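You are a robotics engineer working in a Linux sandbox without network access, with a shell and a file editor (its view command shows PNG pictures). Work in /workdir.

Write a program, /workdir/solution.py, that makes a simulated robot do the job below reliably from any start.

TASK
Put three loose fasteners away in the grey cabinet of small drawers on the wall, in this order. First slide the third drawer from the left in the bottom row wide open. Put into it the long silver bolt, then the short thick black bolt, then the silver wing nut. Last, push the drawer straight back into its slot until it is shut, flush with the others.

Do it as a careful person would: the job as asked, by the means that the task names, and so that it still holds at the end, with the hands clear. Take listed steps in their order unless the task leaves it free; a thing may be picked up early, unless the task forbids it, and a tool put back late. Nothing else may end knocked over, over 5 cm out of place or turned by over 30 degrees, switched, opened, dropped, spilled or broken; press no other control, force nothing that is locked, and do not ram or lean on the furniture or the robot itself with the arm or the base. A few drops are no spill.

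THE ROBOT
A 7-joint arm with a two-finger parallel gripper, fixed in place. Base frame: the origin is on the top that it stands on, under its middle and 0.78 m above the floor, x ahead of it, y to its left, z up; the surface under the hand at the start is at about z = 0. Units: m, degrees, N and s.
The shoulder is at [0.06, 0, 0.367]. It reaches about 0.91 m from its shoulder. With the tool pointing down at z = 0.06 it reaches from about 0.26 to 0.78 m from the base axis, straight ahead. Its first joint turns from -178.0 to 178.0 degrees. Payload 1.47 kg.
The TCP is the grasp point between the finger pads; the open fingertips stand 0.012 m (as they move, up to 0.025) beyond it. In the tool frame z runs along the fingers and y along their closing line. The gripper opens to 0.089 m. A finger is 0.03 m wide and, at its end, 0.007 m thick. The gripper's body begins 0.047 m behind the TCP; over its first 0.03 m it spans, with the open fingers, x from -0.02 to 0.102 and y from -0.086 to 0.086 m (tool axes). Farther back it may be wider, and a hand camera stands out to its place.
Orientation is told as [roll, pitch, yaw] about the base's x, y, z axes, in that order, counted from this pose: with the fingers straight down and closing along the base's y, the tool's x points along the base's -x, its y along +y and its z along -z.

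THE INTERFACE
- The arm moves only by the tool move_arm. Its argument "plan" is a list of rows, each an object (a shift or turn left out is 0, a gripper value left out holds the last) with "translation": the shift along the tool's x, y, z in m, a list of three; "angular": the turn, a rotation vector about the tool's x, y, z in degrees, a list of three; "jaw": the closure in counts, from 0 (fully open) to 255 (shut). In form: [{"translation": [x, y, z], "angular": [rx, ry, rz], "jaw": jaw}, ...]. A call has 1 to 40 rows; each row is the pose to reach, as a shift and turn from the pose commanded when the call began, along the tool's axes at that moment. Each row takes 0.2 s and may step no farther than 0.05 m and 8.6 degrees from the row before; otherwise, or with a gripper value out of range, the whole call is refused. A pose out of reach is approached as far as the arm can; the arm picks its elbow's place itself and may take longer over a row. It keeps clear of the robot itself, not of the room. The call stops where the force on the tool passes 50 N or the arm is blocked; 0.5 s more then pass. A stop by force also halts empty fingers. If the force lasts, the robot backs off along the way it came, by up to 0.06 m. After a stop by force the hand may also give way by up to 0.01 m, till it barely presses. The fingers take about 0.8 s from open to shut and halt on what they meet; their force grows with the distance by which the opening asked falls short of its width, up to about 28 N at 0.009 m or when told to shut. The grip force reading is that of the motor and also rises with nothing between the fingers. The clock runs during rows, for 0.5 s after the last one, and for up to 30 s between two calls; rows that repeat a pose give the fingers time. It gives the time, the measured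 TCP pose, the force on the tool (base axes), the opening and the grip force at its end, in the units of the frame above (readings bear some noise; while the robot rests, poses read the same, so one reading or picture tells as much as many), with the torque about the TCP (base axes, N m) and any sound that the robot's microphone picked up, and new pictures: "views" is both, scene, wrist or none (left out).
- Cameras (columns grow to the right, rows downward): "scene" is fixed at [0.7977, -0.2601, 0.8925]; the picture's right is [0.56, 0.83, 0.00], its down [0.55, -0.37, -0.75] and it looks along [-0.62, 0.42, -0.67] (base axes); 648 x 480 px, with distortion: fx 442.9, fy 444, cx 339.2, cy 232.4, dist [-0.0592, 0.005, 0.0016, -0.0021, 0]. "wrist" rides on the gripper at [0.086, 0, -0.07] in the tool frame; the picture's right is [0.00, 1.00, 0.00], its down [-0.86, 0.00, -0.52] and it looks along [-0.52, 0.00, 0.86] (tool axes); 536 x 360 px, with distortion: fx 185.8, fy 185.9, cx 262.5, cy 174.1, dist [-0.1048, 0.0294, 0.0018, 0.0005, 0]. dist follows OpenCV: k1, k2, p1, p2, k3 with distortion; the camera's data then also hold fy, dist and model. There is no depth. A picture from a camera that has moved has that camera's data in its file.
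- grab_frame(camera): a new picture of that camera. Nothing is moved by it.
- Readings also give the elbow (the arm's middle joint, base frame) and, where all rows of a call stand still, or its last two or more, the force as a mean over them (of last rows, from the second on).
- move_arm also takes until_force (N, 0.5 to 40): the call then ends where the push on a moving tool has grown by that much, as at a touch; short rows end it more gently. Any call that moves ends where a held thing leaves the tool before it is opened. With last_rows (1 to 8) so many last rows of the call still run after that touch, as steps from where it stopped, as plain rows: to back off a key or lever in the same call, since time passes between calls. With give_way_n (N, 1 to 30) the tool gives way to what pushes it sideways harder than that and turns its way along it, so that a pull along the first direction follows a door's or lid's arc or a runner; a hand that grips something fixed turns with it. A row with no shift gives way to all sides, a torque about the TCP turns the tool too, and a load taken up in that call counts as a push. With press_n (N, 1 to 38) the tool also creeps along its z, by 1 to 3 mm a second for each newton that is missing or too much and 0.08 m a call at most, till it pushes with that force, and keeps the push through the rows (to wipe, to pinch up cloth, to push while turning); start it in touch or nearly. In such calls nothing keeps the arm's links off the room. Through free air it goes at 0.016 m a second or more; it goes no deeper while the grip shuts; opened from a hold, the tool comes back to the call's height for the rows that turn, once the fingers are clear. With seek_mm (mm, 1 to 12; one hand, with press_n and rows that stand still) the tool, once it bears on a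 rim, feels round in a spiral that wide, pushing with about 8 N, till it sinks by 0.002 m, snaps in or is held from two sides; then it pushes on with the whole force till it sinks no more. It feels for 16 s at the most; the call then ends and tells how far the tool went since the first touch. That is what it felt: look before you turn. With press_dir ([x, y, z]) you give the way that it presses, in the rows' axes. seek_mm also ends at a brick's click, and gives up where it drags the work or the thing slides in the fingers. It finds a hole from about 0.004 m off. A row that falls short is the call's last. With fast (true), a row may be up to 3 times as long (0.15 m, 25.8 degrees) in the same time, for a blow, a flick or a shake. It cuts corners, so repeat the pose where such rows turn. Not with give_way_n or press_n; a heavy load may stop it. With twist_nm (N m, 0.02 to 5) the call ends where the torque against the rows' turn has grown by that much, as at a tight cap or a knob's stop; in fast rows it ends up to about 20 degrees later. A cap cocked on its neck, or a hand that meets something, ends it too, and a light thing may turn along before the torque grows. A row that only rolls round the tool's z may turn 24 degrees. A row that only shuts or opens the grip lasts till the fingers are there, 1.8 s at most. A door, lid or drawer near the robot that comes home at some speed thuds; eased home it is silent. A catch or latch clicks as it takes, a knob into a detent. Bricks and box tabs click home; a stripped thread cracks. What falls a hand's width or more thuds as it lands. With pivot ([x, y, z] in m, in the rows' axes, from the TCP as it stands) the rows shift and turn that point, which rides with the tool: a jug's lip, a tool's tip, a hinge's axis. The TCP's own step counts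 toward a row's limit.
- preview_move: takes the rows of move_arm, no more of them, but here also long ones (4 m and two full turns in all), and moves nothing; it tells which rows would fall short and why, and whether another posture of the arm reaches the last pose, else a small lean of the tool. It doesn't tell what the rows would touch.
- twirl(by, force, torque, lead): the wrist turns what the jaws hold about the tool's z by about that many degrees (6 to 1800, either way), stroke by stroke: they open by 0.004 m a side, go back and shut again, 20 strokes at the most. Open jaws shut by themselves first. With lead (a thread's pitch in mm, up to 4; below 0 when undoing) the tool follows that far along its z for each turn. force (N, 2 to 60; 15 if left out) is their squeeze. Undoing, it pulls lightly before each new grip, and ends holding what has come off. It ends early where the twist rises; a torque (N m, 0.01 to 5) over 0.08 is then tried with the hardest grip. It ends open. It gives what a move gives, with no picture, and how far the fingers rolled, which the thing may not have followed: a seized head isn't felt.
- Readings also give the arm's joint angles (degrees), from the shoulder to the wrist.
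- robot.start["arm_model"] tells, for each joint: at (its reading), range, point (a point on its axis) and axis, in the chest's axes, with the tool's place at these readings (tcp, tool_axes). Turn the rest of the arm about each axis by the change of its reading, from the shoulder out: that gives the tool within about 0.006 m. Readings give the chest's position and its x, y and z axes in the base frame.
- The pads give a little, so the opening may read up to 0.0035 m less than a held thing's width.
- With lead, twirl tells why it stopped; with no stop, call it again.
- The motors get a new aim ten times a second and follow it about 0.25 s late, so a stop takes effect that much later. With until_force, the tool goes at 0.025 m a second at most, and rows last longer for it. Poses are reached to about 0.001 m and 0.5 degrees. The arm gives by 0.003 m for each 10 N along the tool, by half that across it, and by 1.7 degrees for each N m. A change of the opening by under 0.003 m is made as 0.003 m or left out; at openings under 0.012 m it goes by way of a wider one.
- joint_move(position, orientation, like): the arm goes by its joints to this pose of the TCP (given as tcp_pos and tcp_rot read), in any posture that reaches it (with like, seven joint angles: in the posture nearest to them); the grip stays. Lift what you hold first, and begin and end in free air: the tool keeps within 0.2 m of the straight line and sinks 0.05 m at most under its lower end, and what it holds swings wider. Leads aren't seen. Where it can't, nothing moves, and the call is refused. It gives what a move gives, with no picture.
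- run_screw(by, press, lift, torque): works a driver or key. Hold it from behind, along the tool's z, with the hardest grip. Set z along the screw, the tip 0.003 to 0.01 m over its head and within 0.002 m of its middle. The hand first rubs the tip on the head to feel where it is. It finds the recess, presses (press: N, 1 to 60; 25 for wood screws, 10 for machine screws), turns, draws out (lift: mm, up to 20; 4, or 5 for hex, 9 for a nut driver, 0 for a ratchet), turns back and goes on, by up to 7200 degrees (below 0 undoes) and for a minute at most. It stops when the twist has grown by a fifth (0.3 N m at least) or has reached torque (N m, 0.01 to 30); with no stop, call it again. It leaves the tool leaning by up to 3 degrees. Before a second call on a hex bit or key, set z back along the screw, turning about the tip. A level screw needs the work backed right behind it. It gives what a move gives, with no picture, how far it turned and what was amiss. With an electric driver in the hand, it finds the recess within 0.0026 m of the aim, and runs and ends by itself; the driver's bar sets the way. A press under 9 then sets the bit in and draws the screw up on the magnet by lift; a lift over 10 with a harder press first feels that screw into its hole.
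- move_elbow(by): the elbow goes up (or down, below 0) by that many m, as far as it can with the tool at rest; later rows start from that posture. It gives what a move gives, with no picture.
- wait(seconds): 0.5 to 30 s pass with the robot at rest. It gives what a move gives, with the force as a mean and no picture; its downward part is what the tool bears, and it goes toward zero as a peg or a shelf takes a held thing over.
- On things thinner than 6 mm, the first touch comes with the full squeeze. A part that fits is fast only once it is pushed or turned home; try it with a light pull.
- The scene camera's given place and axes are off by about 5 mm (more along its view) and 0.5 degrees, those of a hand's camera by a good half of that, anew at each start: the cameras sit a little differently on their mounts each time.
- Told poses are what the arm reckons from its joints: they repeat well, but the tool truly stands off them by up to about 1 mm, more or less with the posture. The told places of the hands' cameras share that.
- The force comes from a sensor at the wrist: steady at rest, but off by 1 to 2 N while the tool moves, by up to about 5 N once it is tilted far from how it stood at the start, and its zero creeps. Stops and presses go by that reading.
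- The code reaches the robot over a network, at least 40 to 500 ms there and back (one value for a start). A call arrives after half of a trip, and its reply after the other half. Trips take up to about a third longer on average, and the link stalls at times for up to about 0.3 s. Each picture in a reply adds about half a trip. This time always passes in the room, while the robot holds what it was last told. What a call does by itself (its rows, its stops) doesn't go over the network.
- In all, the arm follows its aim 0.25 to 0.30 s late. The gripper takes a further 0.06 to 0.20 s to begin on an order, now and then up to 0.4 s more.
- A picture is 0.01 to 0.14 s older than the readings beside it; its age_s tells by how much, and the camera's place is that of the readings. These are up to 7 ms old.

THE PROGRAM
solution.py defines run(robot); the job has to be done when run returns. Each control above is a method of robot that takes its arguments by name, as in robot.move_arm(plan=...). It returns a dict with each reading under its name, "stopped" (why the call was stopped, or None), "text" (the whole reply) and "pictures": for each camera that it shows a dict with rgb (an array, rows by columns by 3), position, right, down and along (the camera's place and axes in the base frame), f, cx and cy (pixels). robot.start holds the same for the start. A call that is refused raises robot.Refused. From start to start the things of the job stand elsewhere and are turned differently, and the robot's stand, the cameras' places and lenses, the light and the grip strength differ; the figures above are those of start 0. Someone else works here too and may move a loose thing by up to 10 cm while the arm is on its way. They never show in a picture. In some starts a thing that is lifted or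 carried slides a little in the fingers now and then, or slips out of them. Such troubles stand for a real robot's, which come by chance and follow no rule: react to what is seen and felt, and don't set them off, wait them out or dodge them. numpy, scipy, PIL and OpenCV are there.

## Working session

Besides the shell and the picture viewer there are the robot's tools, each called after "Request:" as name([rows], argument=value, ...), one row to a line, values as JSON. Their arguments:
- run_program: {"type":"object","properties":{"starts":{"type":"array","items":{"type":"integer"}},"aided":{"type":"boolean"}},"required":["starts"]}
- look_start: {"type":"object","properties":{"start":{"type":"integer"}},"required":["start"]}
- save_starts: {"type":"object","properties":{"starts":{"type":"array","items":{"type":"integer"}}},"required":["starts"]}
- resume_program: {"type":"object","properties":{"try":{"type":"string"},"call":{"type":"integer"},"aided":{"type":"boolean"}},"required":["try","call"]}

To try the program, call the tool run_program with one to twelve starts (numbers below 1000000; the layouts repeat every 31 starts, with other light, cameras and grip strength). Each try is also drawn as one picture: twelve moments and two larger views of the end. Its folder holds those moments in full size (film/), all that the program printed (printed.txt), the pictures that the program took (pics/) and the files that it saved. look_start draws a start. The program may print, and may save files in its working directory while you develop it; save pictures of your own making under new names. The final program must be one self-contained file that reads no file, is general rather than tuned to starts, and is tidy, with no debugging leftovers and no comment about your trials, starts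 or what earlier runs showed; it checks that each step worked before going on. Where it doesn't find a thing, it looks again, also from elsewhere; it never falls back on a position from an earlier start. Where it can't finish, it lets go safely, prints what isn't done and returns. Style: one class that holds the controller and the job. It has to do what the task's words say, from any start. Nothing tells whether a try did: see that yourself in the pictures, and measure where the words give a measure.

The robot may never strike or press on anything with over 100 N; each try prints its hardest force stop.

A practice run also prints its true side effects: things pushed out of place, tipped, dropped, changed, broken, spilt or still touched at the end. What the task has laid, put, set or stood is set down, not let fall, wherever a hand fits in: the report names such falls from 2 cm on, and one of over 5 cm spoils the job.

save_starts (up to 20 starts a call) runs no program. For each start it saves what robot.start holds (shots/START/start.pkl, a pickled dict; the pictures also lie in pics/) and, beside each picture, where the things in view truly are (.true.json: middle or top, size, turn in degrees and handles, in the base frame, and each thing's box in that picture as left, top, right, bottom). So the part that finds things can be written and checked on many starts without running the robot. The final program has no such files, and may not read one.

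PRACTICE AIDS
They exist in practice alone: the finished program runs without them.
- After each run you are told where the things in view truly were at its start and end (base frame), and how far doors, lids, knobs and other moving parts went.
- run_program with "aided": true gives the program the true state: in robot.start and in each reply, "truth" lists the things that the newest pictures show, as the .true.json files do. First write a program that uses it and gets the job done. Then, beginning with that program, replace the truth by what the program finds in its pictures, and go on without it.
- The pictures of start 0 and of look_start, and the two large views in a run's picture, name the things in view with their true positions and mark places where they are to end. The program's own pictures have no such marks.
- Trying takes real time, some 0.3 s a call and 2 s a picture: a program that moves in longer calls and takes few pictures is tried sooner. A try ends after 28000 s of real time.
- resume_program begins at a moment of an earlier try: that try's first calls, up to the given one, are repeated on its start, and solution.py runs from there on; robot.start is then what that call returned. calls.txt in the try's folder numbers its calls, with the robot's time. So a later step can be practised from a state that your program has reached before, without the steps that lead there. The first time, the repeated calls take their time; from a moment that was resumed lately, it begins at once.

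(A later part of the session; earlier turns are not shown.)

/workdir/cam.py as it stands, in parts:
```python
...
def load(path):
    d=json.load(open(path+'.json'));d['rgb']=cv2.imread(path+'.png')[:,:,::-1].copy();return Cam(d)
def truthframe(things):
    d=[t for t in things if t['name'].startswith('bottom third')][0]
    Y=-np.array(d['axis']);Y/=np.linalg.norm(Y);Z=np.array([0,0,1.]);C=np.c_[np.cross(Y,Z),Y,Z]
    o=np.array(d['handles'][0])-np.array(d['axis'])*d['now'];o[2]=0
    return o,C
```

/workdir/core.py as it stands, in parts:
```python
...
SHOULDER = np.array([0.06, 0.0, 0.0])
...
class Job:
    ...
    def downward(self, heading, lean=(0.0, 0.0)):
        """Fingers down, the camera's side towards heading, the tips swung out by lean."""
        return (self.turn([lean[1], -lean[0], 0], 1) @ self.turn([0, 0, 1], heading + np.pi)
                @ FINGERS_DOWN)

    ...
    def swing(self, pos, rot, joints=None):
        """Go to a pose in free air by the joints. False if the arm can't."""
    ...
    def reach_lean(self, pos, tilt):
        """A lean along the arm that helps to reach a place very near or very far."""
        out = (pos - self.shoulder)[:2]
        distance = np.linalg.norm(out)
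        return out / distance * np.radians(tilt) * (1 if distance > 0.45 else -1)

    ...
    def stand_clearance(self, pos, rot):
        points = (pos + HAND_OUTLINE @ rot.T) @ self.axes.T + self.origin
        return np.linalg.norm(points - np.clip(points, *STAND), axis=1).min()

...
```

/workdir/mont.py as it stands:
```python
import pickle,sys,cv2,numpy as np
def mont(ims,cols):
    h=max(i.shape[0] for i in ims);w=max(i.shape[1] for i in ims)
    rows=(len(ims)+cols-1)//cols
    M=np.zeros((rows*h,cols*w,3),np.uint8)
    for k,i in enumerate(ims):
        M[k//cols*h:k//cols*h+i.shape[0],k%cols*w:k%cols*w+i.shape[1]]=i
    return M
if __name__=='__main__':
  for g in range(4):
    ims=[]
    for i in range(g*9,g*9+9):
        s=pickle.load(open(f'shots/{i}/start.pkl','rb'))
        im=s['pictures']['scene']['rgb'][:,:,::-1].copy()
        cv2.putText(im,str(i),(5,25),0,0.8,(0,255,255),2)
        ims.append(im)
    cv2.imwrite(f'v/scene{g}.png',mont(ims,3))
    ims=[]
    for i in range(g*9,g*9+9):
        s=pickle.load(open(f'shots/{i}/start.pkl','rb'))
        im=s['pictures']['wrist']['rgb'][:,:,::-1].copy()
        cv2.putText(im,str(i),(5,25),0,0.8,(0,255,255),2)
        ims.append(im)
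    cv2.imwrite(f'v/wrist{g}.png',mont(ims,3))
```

```bash
cd /workdir && for r in 0 1 3 6 20 24 25 35; do echo "== $r"; grep -h GRID runs/009_start$r/dev.txt | sed 's/ *GRID//' | tr '\n' ';'; echo; grep -h -E "pick>grip|left the|leant|REFUSED|short|sound|set_down>grip" runs/009_start$r/dev.txt | sed -E 's/ +/ /g; s/F \[[^]]*\]//' | cut -c1-140; grep " IN " runs/009_start$r/dev.txt | tail -1 | sed 's/array//g; s/ \+/ /g'; done
```

```text
== 0
 0.39 err [ -1.2 -11.2] yaw 0.00; 0.44 err [-1.2  0.9] yaw 0.00; 0.38 err [ -1.2 -11.2] yaw 0.00; 0.37 err [ 3.5 -0.3] yaw 0.00; 0.36 err [1.5 2.8] yaw 1.00;
 25 pick>grip m t50 [ 78. -415.4 26. ]  w0.0 [ 12 25 0 152 5 3 156] g23 
 26 pick>grip m t51 [ 78. -415.4 25.9]  w30.0 [ 12 25 0 152 5 3 156] g0 
 35 pick>grip m t68 [ -3.9 -392.1 26. ]  w9.5 [ 20 21 0 165 0 -6 -4] g28 
 42 set_down>grip m t85 [ 0.3 -45.7 264.5]  w14.4 [ 6 6 51 128 8 35 140] g0 
 53 pick>grip m t102 [ -88.3 -470. 31.2]  w17.9 [ 4 14 0 174 -2 4 134] g28 
 60 set_down>grip m t118 [ 0. -96.8 267.6]  w21.7 [ 26 2 30 125 0 51 146] g0 
 71 pick>grip m t135 [ 73.9 -598.9 26. ]  w12.5 [-19 26 0 150 1 4 12] g28 
 78 set_down>grip m t150 [ -0.5 -75.1 274.2]  w16.7 [ -6 3 63 126 3 45 144] g0 
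 IN wing nut [('bolt', ([ 1., -40., 240.]), 89, 0), ('black bolt', ([ 4., -91., 240.]), 85, 0), ('wing nut', ([ -2., -76., 255.]), -84, 31)]
== 1
 0.13 err [ 12.4 -13.2] yaw -0.00; 0.27 err [-3.9 -1. ] yaw -0.00; 0.17 err [ 12.4 -13.2] yaw -0.00; 0.35 err [ 0.4 10.1] yaw 2.00; 0.34 err [-1.4  7.2] yaw 1.75;
 25 pick>grip m t56 [ -17.5 -579.7 26. ]  w9.6 [-54 31 -2 137 4 12 111] g22 
 32 set_down>grip m t73 [ 0.4 -45.1 262.2]  w13.7 [-20 25 21 100 5 45 130] g0 
 43 pick>grip m t93 [ 86.1 -426.8 25.5]  w18.7 [-36 41 -2 115 3 24 85] g22 
 50 set_down>grip m t110 [ 0.3 -97.7 259.1]  w23.3 [-11 24 10 98 -3 58 135] g0 
 61 pick>grip m t131 [ 179.6 -455. 25.6]  w12.5 [-42 53 0 91 0 37 10] g22 
 68 set_down>grip m t147 [ -0.6 -75. 262.2]  w16.8 [ -8 23 6 99 5 53 130] g0 
 IN wing nut [('bolt', ([ -1., -32., 240.]), -92, 0), ('black bolt', ([ 0., -100., 240.]), 91, 8), ('wing nut', ([ -1., -71., 246.]), -89, 3)]
== 3
 0.28 err [ 32.7 -18.8] yaw 0.00; 0.47 err [4.4 5.4] yaw 0.00; 0.45 err [ 32.7 -18.8] yaw 0.00; 0.24 err [0.9 4.3] yaw 0.00; 0.24 err [3.1 5.9] yaw 0.00;
 28 pick>grip m t53 [ -46.6 -604.6 29.1]  w0.0 [-24 16 2 176 5 -4 -55] g22 
 29 pick>grip m t55 [ -46.6 -604.6 29. ]  w29.9 [-24 16 2 176 5 -4 -55] g0 
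 38 pick>grip m t71 [ 11.6 -541.4 26. ]  w9.5 [ -6 20 6 173 8 -14 138] g28 
 45 set_down>grip m t87 [ 0.3 -46.5 261.8]  w14.3 [ 40 7 25 125 6 34 150] g0 
 56 pick>grip m t104 [ 211.6 -513.7 25.5]  w18.7 [ 4 31 -1 136 3 12 47] g28 
 63 set_down>grip m t120 [ -0.1 -96.8 259.4]  w23.1 [ 23 8 42 122 -6 51 159] g0 
 74 pick>grip m t138 [ 363.9 -467.2 26.2]  w12.2 [ 7 48 0 100 -1 32 0] g27 
 81 set_down>grip m t154 [ -0.1 -75.6 264.7]  w16.7 [ 28 7 37 123 -1 44 155] g0 
 IN wing nut [('bolt', ([ -2., -32., 240.]), -91, 0), ('black bolt', ([ 0., -99., 240.]), 90, 6), ('wing nut', ([ 0., -72., 246.]), -88, 7)]
== 6
 0.18 err [ 27.6 -25.3] yaw 0.00; 0.12 err [ 7.3 -7.1] yaw 0.00; 0.17 err [ 27.6 -25.3] yaw 0.00; 0.25 err [ 3.8 -2.2] yaw 0.00; 0.29 err [ 3.  -2.1] yaw 0.75;
 28 pick>grip m t58 [ 178.7 -579.3 25.6]  w0.0 [ 45 62 -1 74 2 45 160] g23 
 29 pick>grip m t60 [ 178.7 -579.5 25.6]  w30.0 [ 45 62 -1 74 2 45 160] g0 
 38 pick>grip m t75 [ 232.5 -560. 25.7]  w9.7 [ 47 78 -2 41 2 60 163] g27 
 45 set_down>grip m t92 [ -0.3 -45.8 264.4]  w14.4 [ 78 46 19 67 -3 57 136] g0 
 56 pick>grip m t112 [-104.5 -447.9 25.3]  w18.8 [ 62 29 2 142 -3 9 38] g28 
 63 set_down>grip m t129 [ 0.1 -96.5 259.1]  w23.2 [ 86 45 7 63 -4 70 136] g0 
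 74 pick>grip m t148 [ 211.9 -515.3 25.6]  w12.3 [ 51 71 -2 55 2 54 151] g28 
 81 set_down>grip m t163 [ -0.4 -74.7 273.9]  w16.7 [ 80 45 16 63 -6 67 138] g0 
 IN wing nut [('bolt', ([ -1., -40., 240.]), 90, 0), ('black bolt', ([ 0., -97., 240.]), -90, 0), ('wing nut', ([ -1., -74., 256.]), -90, 23)]
== 20
 0.05 err [ -695.3 -1387.1] yaw 123.00; 0.05 err [  145.8 -1139.9] yaw 171.00; 0.06 err [ -700.4 -1390.4] yaw 123.00; 0.50 err [5.4 5.4] yaw 0.00; 0.06 err [ -695.3 -1387.1] yaw 123.00; 0.28 err [-2.1  4.3] yaw 0.00; 0.33 err [0.1 1.4] yaw 0.25;
 28 pick>grip m t64 [ 30.9 -494.7 25.5]  w9.5 [ 7 25 0 152 1 3 13] g27 
 31 carry>carry m t69 [ 19.2 -408.3 213.7]  w0.0 [ 12 -13 7 152 6 41 50] g22 stopped in row 5: the held thing left the tool 
 39 pick>grip m t82 [ 53.7 -412.3 25.9]  w10.1 [ 18 28 0 145 -1 7 20] g28 
 46 set_down>grip m t100 [ -0.1 -46. 261.8]  w14.3 [ 31 17 26 113 3 38 142] g0 
 57 pick>grip m t121 [ 115. -593.8 25. ]  w18.9 [ -8 32 0 135 -1 13 8] g28 
 64 set_down>grip m t138 [ 0.1 -97.5 258.5]  w22.7 [ 20 18 37 110 -13 55 153] g0 
 75 pick>grip m t157 [ 382.8 -544.8 25.4]  w12.3 [-1 71 0 56 0 54 23] g28 
 82 set_down>grip m t174 [ -0. -74.5 269.7]  w16.8 [ 36 15 20 110 -1 49 145] g0 
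 IN wing nut [('bolt', ([ -1., -33., 239.]), -94, 60), ('black bolt', ([ 3., -98., 240.]), 90, 0), ('wing nut', ([ 1., -71., 247.]), -89, 6)]
== 24
 0.30 err [ 17.2 -13.4] yaw 0.00; 0.39 err [-3.   4.8] yaw 0.00; 0.30 err [ 17.2 -13.4] yaw 0.00; 0.04 err [1.6 3.8] yaw 2.00; 0.21 err [-2.6  9.7] yaw 2.00; 0.27 err [-3.5  6.8] yaw 0.00;
 27 pick>grip m t59 [-165.8 -499.5 27.6]  w10.0 [-98 18 3 174 5 -8 20] g29 
 28 pick m t61 [-164.7 -499. 123.1]  w0.0 [-92 -20 -7 176 -5 30 27] g21 stopped in row 5: the held thing left the tool 
 36 pick>grip m t75 [-175.6 -497.2 27.5]  w10.0 [-99 18 4 176 7 -9 19] g28 
 43 set_down>grip m t92 [ -0.1 -46.1 264.6]  w14.8 [-65 15 23 114 8 41 131] g0 
 54 pick>grip m t113 [ -53. -469.7 25.7]  w18.8 [-88 23 0 157 4 0 92] g28 
 61 set_down>grip m t131 [ 0.4 -97.8 259.3]  w22.8 [-60 14 17 112 -3 53 138] g0 
 72 pick>grip m t151 [ 75.1 -518.9 26.3]  w12.4 [-93 33 -2 131 6 16 115] g28 
 79 set_down>grip m t167 [ 0.6 -74.9 274.5]  w16.8 [-60 13 17 111 2 50 135] g0 
 IN wing nut [('bolt', ([ 1., -41., 240.]), 90, 0), ('black bolt', ([ 0., -95., 240.]), 90, 2), ('wing nut', ([ 1., -77., 255.]), 90, 38)]
== 25
 0.07 err [-2.8 12.9] yaw -0.00; 0.09 err [  261.9 -1050.8] yaw 177.00; 0.32 err [-94.8   4.8] yaw 3.00; 0.24 err [-5.1 -4.1] yaw -1.00; 0.27 err [-3.  -2.4] yaw 0.50; 0.27 err [-2.4  2.5] yaw 0.50; 0.27 err [-2.2 -2. ] yaw 0.75;
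 27 pick>grip m t57 [ 2.9 -503.2 25.8]  w9.6 [-57 22 2 163 10 -5 155] g28 
 34 set_down>grip m t74 [ -0.6 -45.4 261.5]  w14.4 [ -2 -1 9 133 17 35 129] g0 
 IN long bolt [('bolt', ([ -2., -31., 240.]), -95, 0), ('black bolt', ([ -81., -476., 8.]), -99, 0), ('wing nut', ([ 221., -562., 10.]), -1, 0)]
== 35
 0.06 err [108.3  15.6] yaw 3.00; 0.42 err [-3.9 -7.1] yaw -0.00; 0.16 err [12.4 11.2] yaw -0.00; 0.37 err [-7.3  3.9] yaw -0.00; 0.36 err [-7.2  5.5] yaw -0.00;
 28 pick>grip m t60 [ 25.2 -571.6 24.2]  w9.7 [-53 35 -2 128 3 17 143] g28 
 35 set_down>grip m t76 [ 0.5 -45.4 262.6]  w14.4 [-20 25 21 100 4 45 131] g0 
 46 pick>grip m t96 [ 266.7 -545.5 22.9]  w18.7 [-48 72 -3 54 4 54 136] g28 
 53 set_down>grip m t114 [ -0.3 -96.9 256.9]  w22.6 [-18 24 18 98 -7 57 137] g0 
 64 pick>grip m t132 [ 183. -425.2 24. ]  w12.5 [-39 54 0 89 1 37 -1] g28 
 71 set_down>grip m t148 [ -0.2 -74.6 267.6]  w16.4 [ -2 23 0 98 8 54 128] g0 
 IN wing nut [('bolt', ([ 3., -39., 240.]), 88, 0), ('black bolt', ([ 2., -95., 240.]), 90, 4), ('wing nut', ([ 0., -76., 254.]), -91, 36)]
```

```bash
cd /workdir && cat > lg.py <<'E'
import pickle,cv2,numpy as np,glob
def pics(run,tag=None,cam='wrist'):
    L=pickle.load(open(f'runs/{run}/log.pkl','rb'))
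    return [(i,t,r,f) for i,(t,r,f) in enumerate(L) if i and cam in r.get('pictures',{}) and (tag is None or tag in t)]
def im(r,cam='wrist',txt=''):
    a=r['pictures'][cam]['rgb'][:,:,::-1].copy(); cv2.putText(a,txt,(5,15),0,.5,(0,255,255),1); return a
E
python3 - <<'E'
from lg import *
from mont import mont
ims=[im(r,txt='24 %d'%i) for i,t,r,f in pics('009_start24','face')]
ims+=[im(r,txt='6 %d'%i) for i,t,r,f in pics('009_start6','find_cab')]
for n in (20,0):
  ims+=[im(r,txt='%d %d'%(n,i)) for i,t,r,f in pics('009_start%d'%n,'carry')][-3:]
ims+=[im(r,txt='0 %d'%i) for i,t,r,f in pics('009_start0','set_down')]
cv2.imwrite('v/a.png',mont(ims,3))
E
tail -22 runs/009_start25/dev.txt | cut -c1-150 | head -8
```

```text
 71 pick                     m t124 [ -78.5 -476.7   62.8] F [ 0.  -0.4  0.1] w37.2 [-33   3 -16 177  18   4  77] g0  
 72 pick                     m t126 [ -80.1 -476.4  147.2] F [-0.3 -0.6 -0.1] w37.2 [-33 -30 -30 175 -22  43 104] g0  
 73 pick>search_bench        j t127 [  80.3 -519.3  240.1] F [ 0.2 -0.1 -0.1] w37.2 [-57 -13  -1 146   0  47  78] g0  
 75 pick                     j t129 [ -81.  -476.4  116.5] F [-0.7 -1.   0. ] w37.2 [-56 -15   1 173   1  33  88] g0  
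 77 pick                     m t131 [ -78.  -477.2   62.6] F [-0.1 -0.2 -0.1] w37.2 [-56   3   0 177  -3   4  91] g0  
 78 pick                     m t132 [ -78.2 -477.2   62.4] F [-0.1 -0.4  0. ] w37.2 [-56   3   0 177  -3   4  91] g0  
 79 pick                     m t134 [ -81.2 -476.5  147.4] F [-0.1 -0.7  0.2] w37.2 [-56 -29   1 176   1  40  88] g0  
 80 pick>search_bench        j t136 [  80.8 -520.1  240.4] F [-0.1 -0.4  0.4] w37.2 [-55 -13  -2 146  -1  47  78] g0  
```

View /workdir/v/a.png

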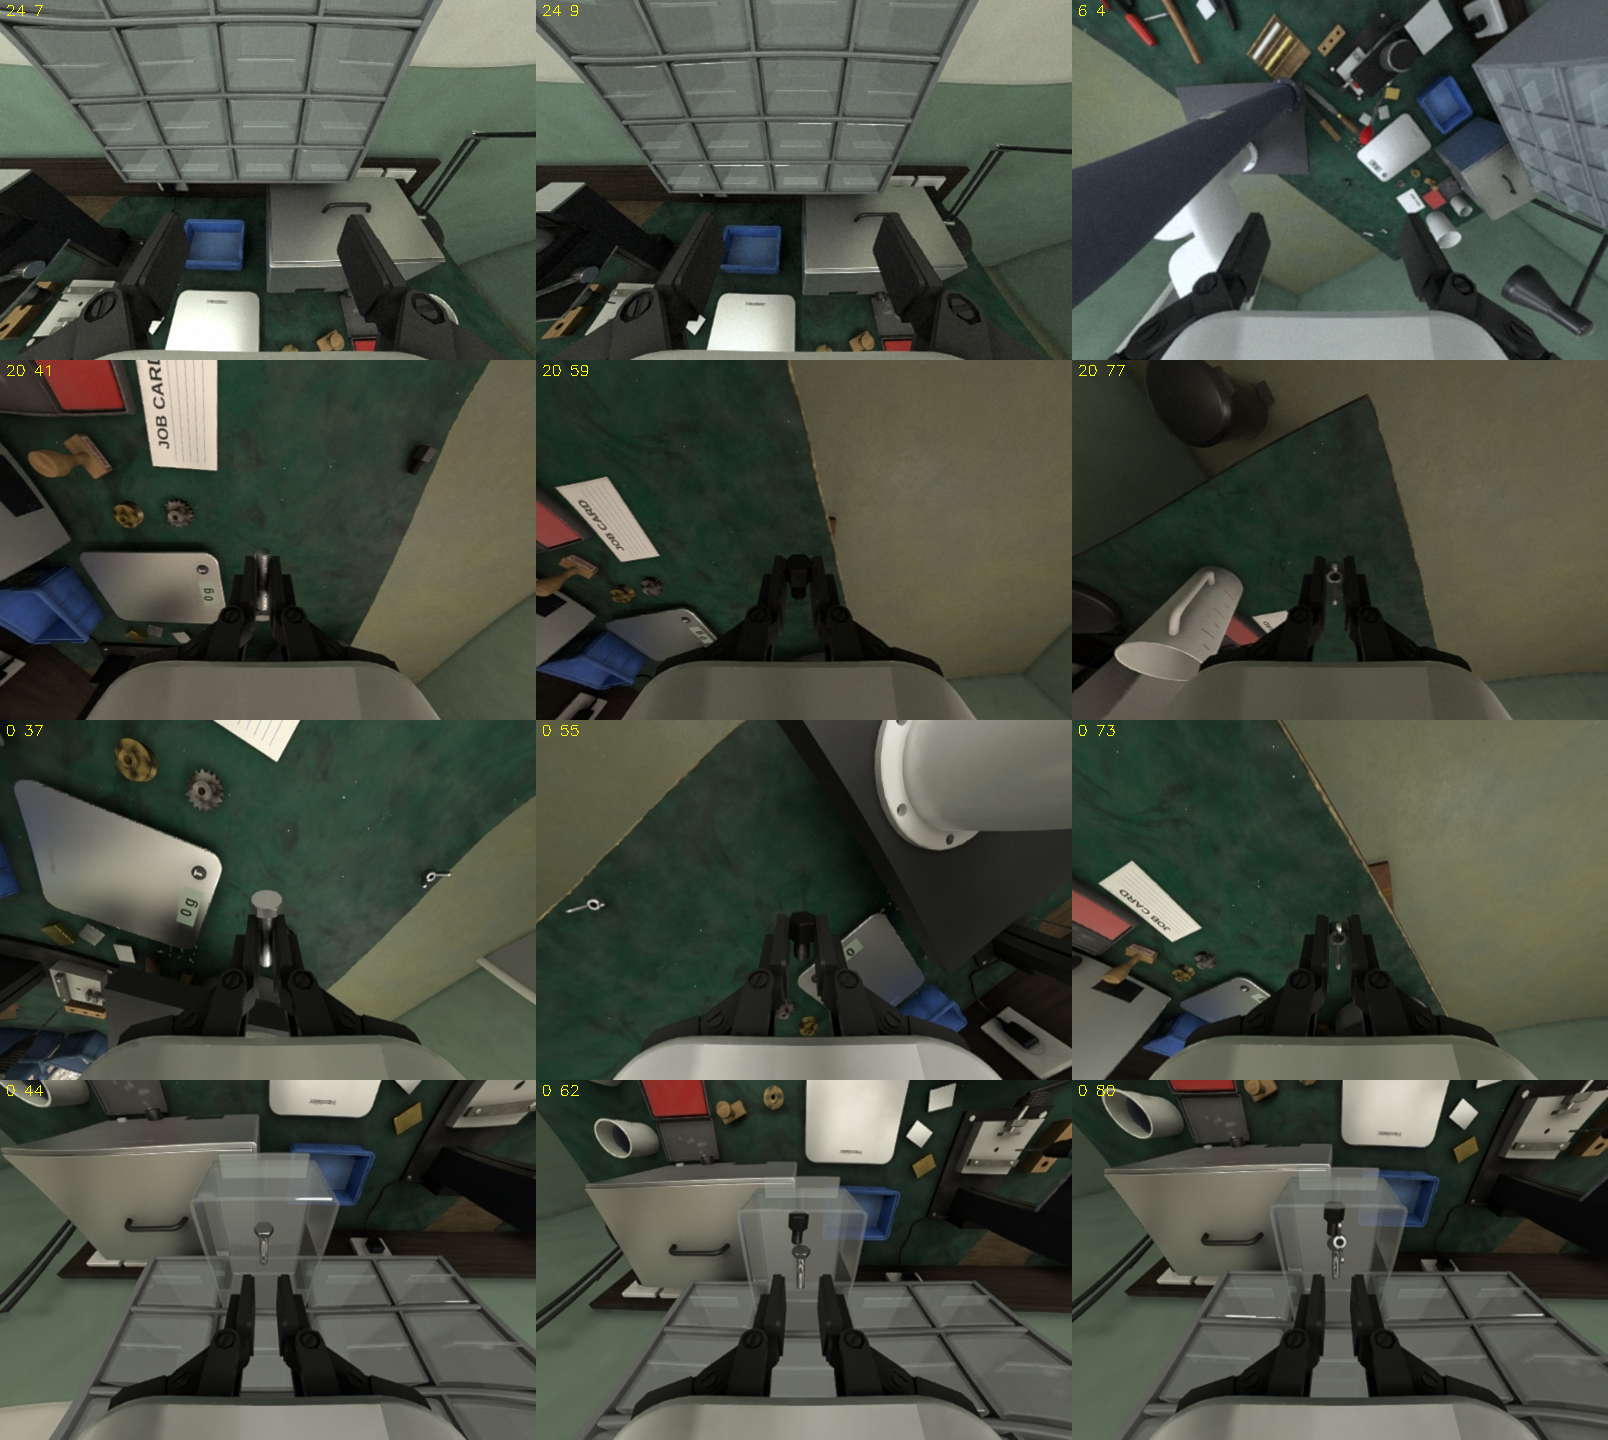

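```bash
cd /workdir && python3 - <<'E'
import pickle
L=pickle.load(open('runs/009_start25/log.pkl','rb'))
for i in (77,78): print(L[i][1]['text'][-420:], L[i][1]['stopped'], L[i][1]['tcp_pos'], L[i][1]['tcp_rot']); print('---')
L=pickle.load(open('runs/009_start6/log.pkl','rb'))
print(L[3][1]['text'][-500:])
E
head -8 runs/009_start6/dev.txt | cut -c1-160; grep -n "pick  " runs/009_start25/dev.txt | sed -n 6,14p | cut -c1-150
```

```text
time_s: 131.0
tcp_pos: [0.1733, -0.1654, 0.0626]
tcp_rot: [4.5, 0.1, 36.1]
contact_force: [-0.2, -0.1, -0.1]
torque: [0.02, -0.04, 0.0]
width: 0.0372
gripper_force: 0.1
joint angles: [-56.1, 2.8, -0.3, 177.2, -3.1, 4.5, 90.6]
elbow: [0.0969, -0.056, 0.6569]
joints allow a turn about the tool's z of: [140.0, 0.0]
chest position: [0.0001, -0.0, 0.3669]
chest axes: [[1.0, 0.0, 0.0], [0.0, 1.0, 0.0], [0.0, 0.0, 1.0]] None [0.1733, -0.1654, 0.0626] [4.5, 0.1, 36.1]
---
, 0.0]
width: 0.0372
gripper_force: 0.0
joint angles: [-56.0, 2.9, -0.4, 177.2, -3.2, 4.4, 90.7]
elbow: [0.0969, -0.056, 0.6569]
out of reach, approached as far as the arm can: row 2 (row 2: the arm would meet the robot's body; short by 0.004 m and 0.0 degrees)
joints allow a turn about the tool's z of: [140.0, 0.0]
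chest position: [0.0001, -0.0, 0.3669]
chest axes: [[1.0, 0.0, 0.0], [0.0, 1.0, 0.0], [0.0, 0.0, 1.0]] None [0.1732, -0.1652, 0.0624] [4.5, 0.1, 36.1]
---
time_s: 6.4
tcp_pos: [-0.0762, 0.2988, 0.5392]
tcp_rot: [0.0, 0.0, -0.1]
contact_force: [0.1, 0.5, 0.1]
torque: [-0.07, 0.01, 0.0]
width: 0.0887
gripper_force: 0.1
joint angles: [33.1, 57.8, 138.6, 100.6, -41.1, 121.7, -16.7]
elbow: [0.231, 0.1529, 0.556]
chest position: [0.0001, 0.0, 0.367]
chest axes: [[1.0, 0.0, 0.0], [0.0, 1.0, 0.0], [0.0, 0.0, 1.0]]
stops so far: 1
stopped: the arm was blocked (arm near the robot's body); the commanded pose is now the measured one
  1 find_cabinet             m t4 [-75.9 298.3 539.4] F [ 0.1  0.4 -0.1] w88.7 [ 33  58 139 101 -41 122 -17] g0  
    GRID 0.18 err [ 27.6 -25.3] yaw 0.00
  3 find_cabinet             j t6 [-76.2 298.8 539.2] F [0.1 0.5 0.1] w88.7 [ 33  58 139 101 -41 122 -17] g0 the arm was blocked (arm near the robot's body) 
    GRID 0.12 err [ 7.3 -7.1] yaw 0.00
    GRID 0.17 err [ 27.6 -25.3] yaw 0.00
    FRAME err [ 27.6 -25.3] yaw 0.00
  6 face_drawer              j t13 [   0.5 -180.7  360.3] F [0.4 2.5 0.5] w88.7 [  69   20   -7  109   91   69 -127] g0  
    GRID 0.25 err [ 3.8 -2.2] yaw 0.00
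44: 40 pick                     j t83 [ -81.2 -476.3  116.7] F [-0.1 -0.6  0.5] w14.4 [-56 -15   1 174   1  33  88] g0  
45: 42 pick                     m t85 [ -77.7 -476.7   62.2] F [ 0.4 -0.1  0.4] w37.2 [-55   3   0 177  -2   4  90] g0  
46: 43 pick                     m t86 [ -77.9 -477.1   62.1] F [ 0.1 -0.5  0.2] w37.2 [-55   3  -1 177  -2   4  90] g0  
47: 44 pick                     m t88 [ -81.2 -476.2  146.6] F [ 0.  -0.3  0.2] w37.2 [-55 -28  -1 176   0  40  89] g0  
49: 47 pick                     j t91 [ -80.5 -476.3  116.7] F [ 0.1 -0.4  0. ] w37.2 [-56 -15   1 173   0  34  88] g0  
50: 49 pick                     m t95 [ -77.9 -476.6   62. ] F [ 0.  -0.3  0.1] w37.2 [ 46  36 -74 169  85  36  33] g0  
51: 50 pick                     m t96 [ -78.4 -477.    62. ] F [-0.1 -0.4  0.2] w37.2 [ 46  36 -74 170  86  36  32] g0  
52: 51 pick                     m t98 [ -80.  -476.7  147.4] F [-0.1 -0.4  0.3] w37.2 [  73   51 -113  171   55   61   50] g0  
54: 54 pick                     j t103 [ -80.8 -476.   117. ] F [-0.4 -0.4  0.4] w37.2 [-56 -15   1 173   1  34  88] g0  
```

```bash
cd /workdir && cat > t12.py <<'E'
from cam import *
out=[]
for i in range(31):
    T=json.load(open(f'shots/{i}/pics/000_scene.true.json'))['things']+json.load(open(f'shots/{i}/pics/000_wrist.true.json'))['things']
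    o,C=truthframe(T); seen=set()
    for t in T:
        if t['name'] in('bolt','black bolt','wing nut') and t['name'] not in seen:
            seen.add(t['name']); p=np.array(t['centre'][:2]); d=np.linalg.norm(p-np.clip(p,[-.135,-.135],[.14,.205]))
            q=(C.T@(t['centre']-o))[:2]
            dj=np.linalg.norm(q-[.33,-.297])
            if d<.11 or dj<.15: out.append((round(d,3),i,t['name'],p.tolist(),t['yaw'],'r%.3f'%np.hypot(p[0]-.06,p[1]),'jug %.3f'%dj))
    if len(seen)<3: print(i,'only',seen)
for o in sorted(out): print(*o)
E
python3 t12.py
cat > e5.py <<'E'

def run(robot):
    np.set_printoptions(suppress=True, linewidth=200)
    j=Job(robot)
    t=[t for t in robot.start['truth'] if t['name']=='black bolt'][0]
    p=np.array(t['centre']);p[2]=.027; h=np.radians(t['yaw'])
    out=(p-SHOULDER)*[1,1,0]; out/=np.linalg.norm(out)
    f=open('dev.txt','w')
    for dh in (0,45,90,135,180,225,315):
        way=h+np.radians(dh)
        if not j.swing(p+out*.08+[0,0,.1],j.downward(way)): print(dh,'no swing',file=f); continue
        for tilt in (0,8,16,24,32):
            rot=j.downward(way,j.reach_lean(p,tilt))
            rows=[]
            for pos in (p-.07*rot[:,2]+out*.02,p-.035*rot[:,2],p):
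                rows.append({'translation':((pos-j.pos)@j.rot).tolist(),'angular':Rotation.from_matrix(j.rot.T@rot).as_rotvec(degrees=True).tolist(),'jaw':150})
            r=robot.preview_move(plan=rows)
            print(dh,tilt,'clear %.3f'%j.stand_clearance(p,rot),r['text'].replace('\n',' | ')[:420],file=f)
    print(r.keys(),r['stopped'])
E
cat core.py e5.py > solution.py
```

```text
28 only {'bolt', 'black bolt'}
0.043 25 black bolt [0.172, -0.163] -144.0 r0.198 jug 0.443
0.062 18 bolt [0.021, -0.197] 148.0 r0.201 jug 0.576
0.069 24 bolt [0.033, -0.204] 59.0 r0.206 jug 0.529
0.084 3 bolt [0.224, -0.07] -152.0 r0.178 jug 0.474
0.091 0 black bolt [0.231, 0.014] 52.0 r0.172 jug 0.446
0.521 26 wing nut [0.529, -0.482] -94.0 r0.673 jug 0.142
0.541 21 wing nut [0.585, -0.442] 1.0 r0.686 jug 0.122
```

Request:
run_program(starts=[25], aided=true)

```text
start 25: the program ran to its end; ended at 22 s after 42 calls; force stops 0; side effects: none; picture: runs/010_start25/film.png
truly, at the start (base frame, m): bottom third small parts cabinet drawer middle [0.615, 0.165, 0.249], slid to 0.0 (shut 0.0, open 0.125); bolt middle [0.218, -0.246, 0.009], turned 140.0 degrees; bottom third small parts cabinet drawer inside top [0.616, 0.166, 0.232], turned -45.0 degrees; black bolt middle [0.172, -0.163, 0.008], turned -144.0 degrees; wing nut middle [0.324, -0.437, 0.01], turned -46.0 degrees
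truly, at the end (base frame, m): bottom third small parts cabinet drawer middle [0.615, 0.165, 0.249], slid to 0.0 (shut 0.0, open 0.125); bolt middle [0.218, -0.246, 0.009], turned 140.0 degrees; bottom third small parts cabinet drawer inside top [0.616, 0.166, 0.232], turned -45.0 degrees; black bolt middle [0.172, -0.163, 0.008], turned -144.0 degrees; wing nut middle [0.324, -0.437, 0.01], turned -46.0 degrees; digital scale tare button middle [0.31, -0.085, 0.019], slid to -0.0 (shut 0.0, open 0.002); steel gear middle [0.385, -0.131, 0.009], turned -45.0 degrees; job card middle [0.453, -0.233, 0.001], turned -51.0 degrees; drill chip middle [0.205, 0.014, 0.002], turned -33.0 degrees; drill chip middle [0.177, 0.012, 0.002], turned -37.0 degrees; drill chip middle [0.191, 0.026, 0.002], turned -34.0 degrees; drill chip middle [0.165, 0.025, 0.002], turned 6.0 degrees; brass pulley middle [0.435, -0.081, 0.011], turned -45.0 degrees; digital scale middle [0.332, 0.014, 0.009], turned -45.0 degrees; drill chip middle [0.204, 0.041, 0.002], turned -45.0 degrees; drill chip middle [0.18, 0.039, 0.002], turned 107.0 degrees
truly, parts that move: bottom third small parts cabinet drawer slides from 0 (shut) to 125 (open) mm: 0 at the start, 0 to 0 on the way, 0 at the end; digital scale tare button slides from 0 (shut) to 2 (open) mm: -0 at the start, -0 to -0 on the way, -0 at the end
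dict_keys(['stopped', 'text', 'every row is in reach', 'truth', 'pictures']) None
```

```bash
cd /workdir && cut -c1-260 runs/010_start25/dev.txt | awk 'NR<=4{print} NR>4{print substr($0,1,150)}'
```

```text
0 0 clear 0.004 would fall short: row 2, 3 (row 2: the arm would meet the robot's body; short by 0.024 m and 0.0 degrees; no clear posture reaches the last pose from here; it does with the tool turned by [-18.0, 24.0, 0.0] degrees about the base axes)
0 8 clear 0.009 would fall short: row 2, 3 (row 2: the arm would meet the robot's body; short by 0.012 m and 0.0 degrees; no clear posture reaches the last pose from here; it does with the tool turned by [2.0, 15.0, 2.0] degrees about the base axes)
0 16 clear 0.016 would fall short: row 3 (row 3: the arm would meet the robot's body; short by 0.035 m and 0.0 degrees; no clear posture reaches the last pose from here; it does with the tool turned by [-9.0, 12.0, 4.0] degrees about the base axes)
0 24 clear 0.023 would fall short: row 3 (row 3: the arm would meet the robot's body; short by 0.006 m and 0.0 degrees; no clear posture reaches the last pose from here; it does with the tool turned by [-8.0, 11.0, 6.0] degrees about the base axes)
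0 32 clear 0.031 every row is in reach
45 0 clear 0.000 every row is in reach
45 8 clear 0.000 every row is in reach
45 16 clear 0.003 every row is in reach
45 24 clear 0.010 every row is in reach
45 32 clear 0.018 every row is in reach
90 0 clear 0.010 every row is in reach
90 8 clear 0.017 every row is in reach
90 16 clear 0.026 every row is in reach
90 24 clear 0.037 every row is in reach
90 32 clear 0.048 every row is in reach
135 0 clear 0.010 every row is in reach
135 8 clear 0.015 every row is in reach
135 16 clear 0.019 every row is in reach
135 24 clear 0.024 every row is in reach
135 32 clear 0.030 every row is in reach
180 0 clear 0.004 would fall short: row 2, 3 (row 2: the arm would meet the robot's body; short by 0.024 m and 0.0 degrees; no clear posture reaches t
180 8 clear 0.009 would fall short: row 2, 3 (row 2: the arm would meet the robot's body; short by 0.011 m and 0.0 degrees; no clear posture reaches t
180 16 clear 0.016 would fall short: row 3 (row 3: the arm would meet the robot's body; short by 0.033 m and 0.0 degrees; no clear posture reaches the
180 24 clear 0.023 would fall short: row 3 (row 3: the arm would meet the robot's body; short by 0.006 m and 0.0 degrees; no clear posture reaches the
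180 32 clear 0.031 every row is in reach
225 0 clear 0.000 would fall short: row 3 (row 3: the arm would meet the robot's body; short by 0.029 m and 0.0 degrees; no clear posture reaches the 
225 8 clear 0.000 every row is in reach
225 16 clear 0.003 every row is in reach
225 24 clear 0.010 every row is in reach
225 32 clear 0.018 every row is in reach
315 0 clear 0.000 every row is in reach
315 8 clear 0.001 every row is in reach
315 16 clear 0.013 every row is in reach
315 24 clear 0.024 every row is in reach
315 32 clear 0.030 every row is in reach
```

```bash
cd /workdir && cat > ds.py <<'E'
from lg import *
import sys
NAMES={'bolt':'long bolt','black bolt':'black bolt','wing nut':'wing nut'}
def view(p,o,C):
    lens=np.array([[p['f'],0,p['cx']],[0,p['fy'],p['cy']],[0,0,1]])
    return dict(rgb=np.asarray(p['rgb'],np.float32),lens=lens,axes=np.array([p['right'],p['down'],p['along']])@C,dist=np.array(p['dist'],float),place=C.T@(p['position']-o))
def build():
    D=[]
    for run in sorted(glob.glob('runs/0*')):
        if int(run[5:8])<8: continue
        try: L=pickle.load(open(run+'/log.pkl','rb'))
        except Exception: continue
        w=0.08
        for i,(t,r,f) in enumerate(L):
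            w=r.get('width',w)
            if i and 'wrist' in r.get('pictures',{}) and ('search' in t or 'look_cl' in t or 'pick' in t) and 'truth' in r:
                o,C=f; v=view(r['pictures']['wrist'],o,C); v['opening']=w
                T={NAMES[x['name']]:(C.T@(x['centre']-o),np.radians(x['yaw'])-np.arctan2(C[1,0],C[0,0]),x['tilt'],x['box']) for x in r['truth'] if x['name'] in NAMES}
                v['rgb']=v['rgb'].astype(np.uint8)
                D.append(dict(run=run[5:],i=i,tag='survey' if v['place'][2]>.26 else 'close',view=v,truth=T,frame=f))
    pickle.dump(D,open('ds.pkl','wb')); return D
def proj(v,P):
    q=(P-v['place'])@v['axes'].T; z=np.maximum(q[...,2:],1e-3); x=q[...,:2]/z; r=(x*x).sum(-1,keepdims=True); k=v['dist']
    return x*(1+r*(k[0]+r*k[1]))*np.diag(v['lens'])[:2]+v['lens'][:2,2]
if __name__=='__main__':
    from mont import mont
    D=build(); print(len(D))
    for tag in ('survey','close'):
        ims=[]
        for n in NAMES.values():
            seen=set();row=[]
            for d in D:
                if d['tag']==tag and n in d['truth'] and d['truth'][n][0][2]<.05 and d['run'] not in seen:
                    p=d['truth'][n][0]
                    if tag=='close' and np.linalg.norm(p[:2]-d['view']['place'][:2])>.11: continue
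                    seen.add(d['run'])
                    X,Y=np.meshgrid(np.arange(-.045,.045,.0005),np.arange(.045,-.045,-.0005))
                    u=proj(d['view'],np.stack([X+p[0],Y+p[1],X*0+.008],-1)).astype(np.float32)
                    a=cv2.remap(d['view']['rgb'],u[...,0],u[...,1],cv2.INTER_CUBIC)[:,:,::-1]
                    row.append(np.clip(a*1.5,0,255).astype(np.uint8))
            ims+=(row+[row[0]*0]*10)[:10]
        cv2.imwrite(f'v/{tag}.png',mont(ims,10))
    cv2.imwrite('v/a.png',np.vstack([cv2.imread('v/survey.png'),cv2.imread('v/close.png')]))
E
python3 ds.py
```

```text
Traceback (most recent call last):
  File "/workdir/ds.py", line 27, in <module>
    D=build(); print(len(D))
  File "/workdir/ds.py", line 18, in build
    T={NAMES[x['name']]:(C.T@(x['centre']-o),np.radians(x['yaw'])-np.arctan2(C[1,0],C[0,0]),x['tilt'],x['box']) for x in r['truth'] if x['name'] in NAMES}
                                                                                                      ~^^^^^^^
KeyError: 'box'
```

View /workdir/v/a.png

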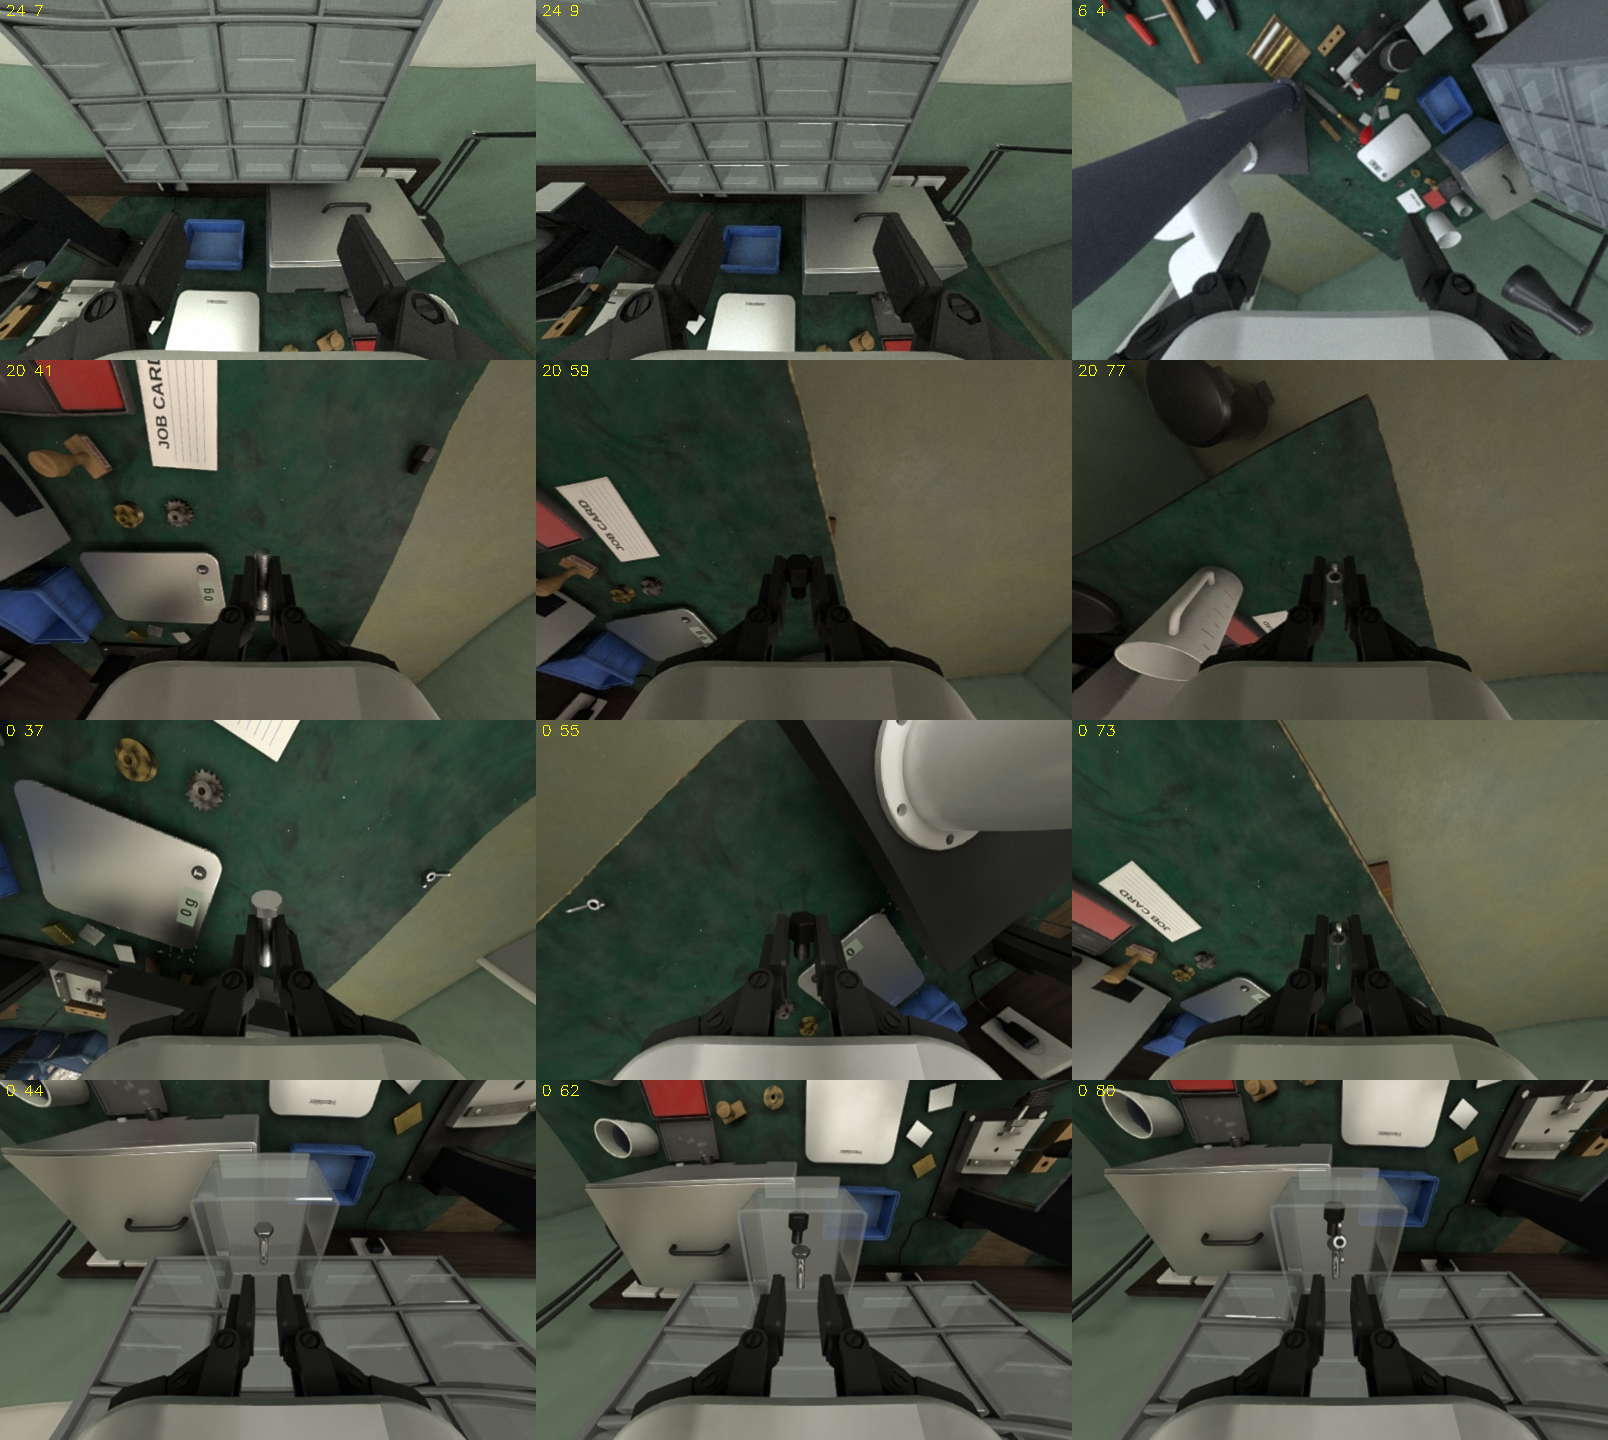

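```bash
cd /workdir && sed -i "s/,x\['box'\])/)/" ds.py && python3 ds.py
```

```text
107
```

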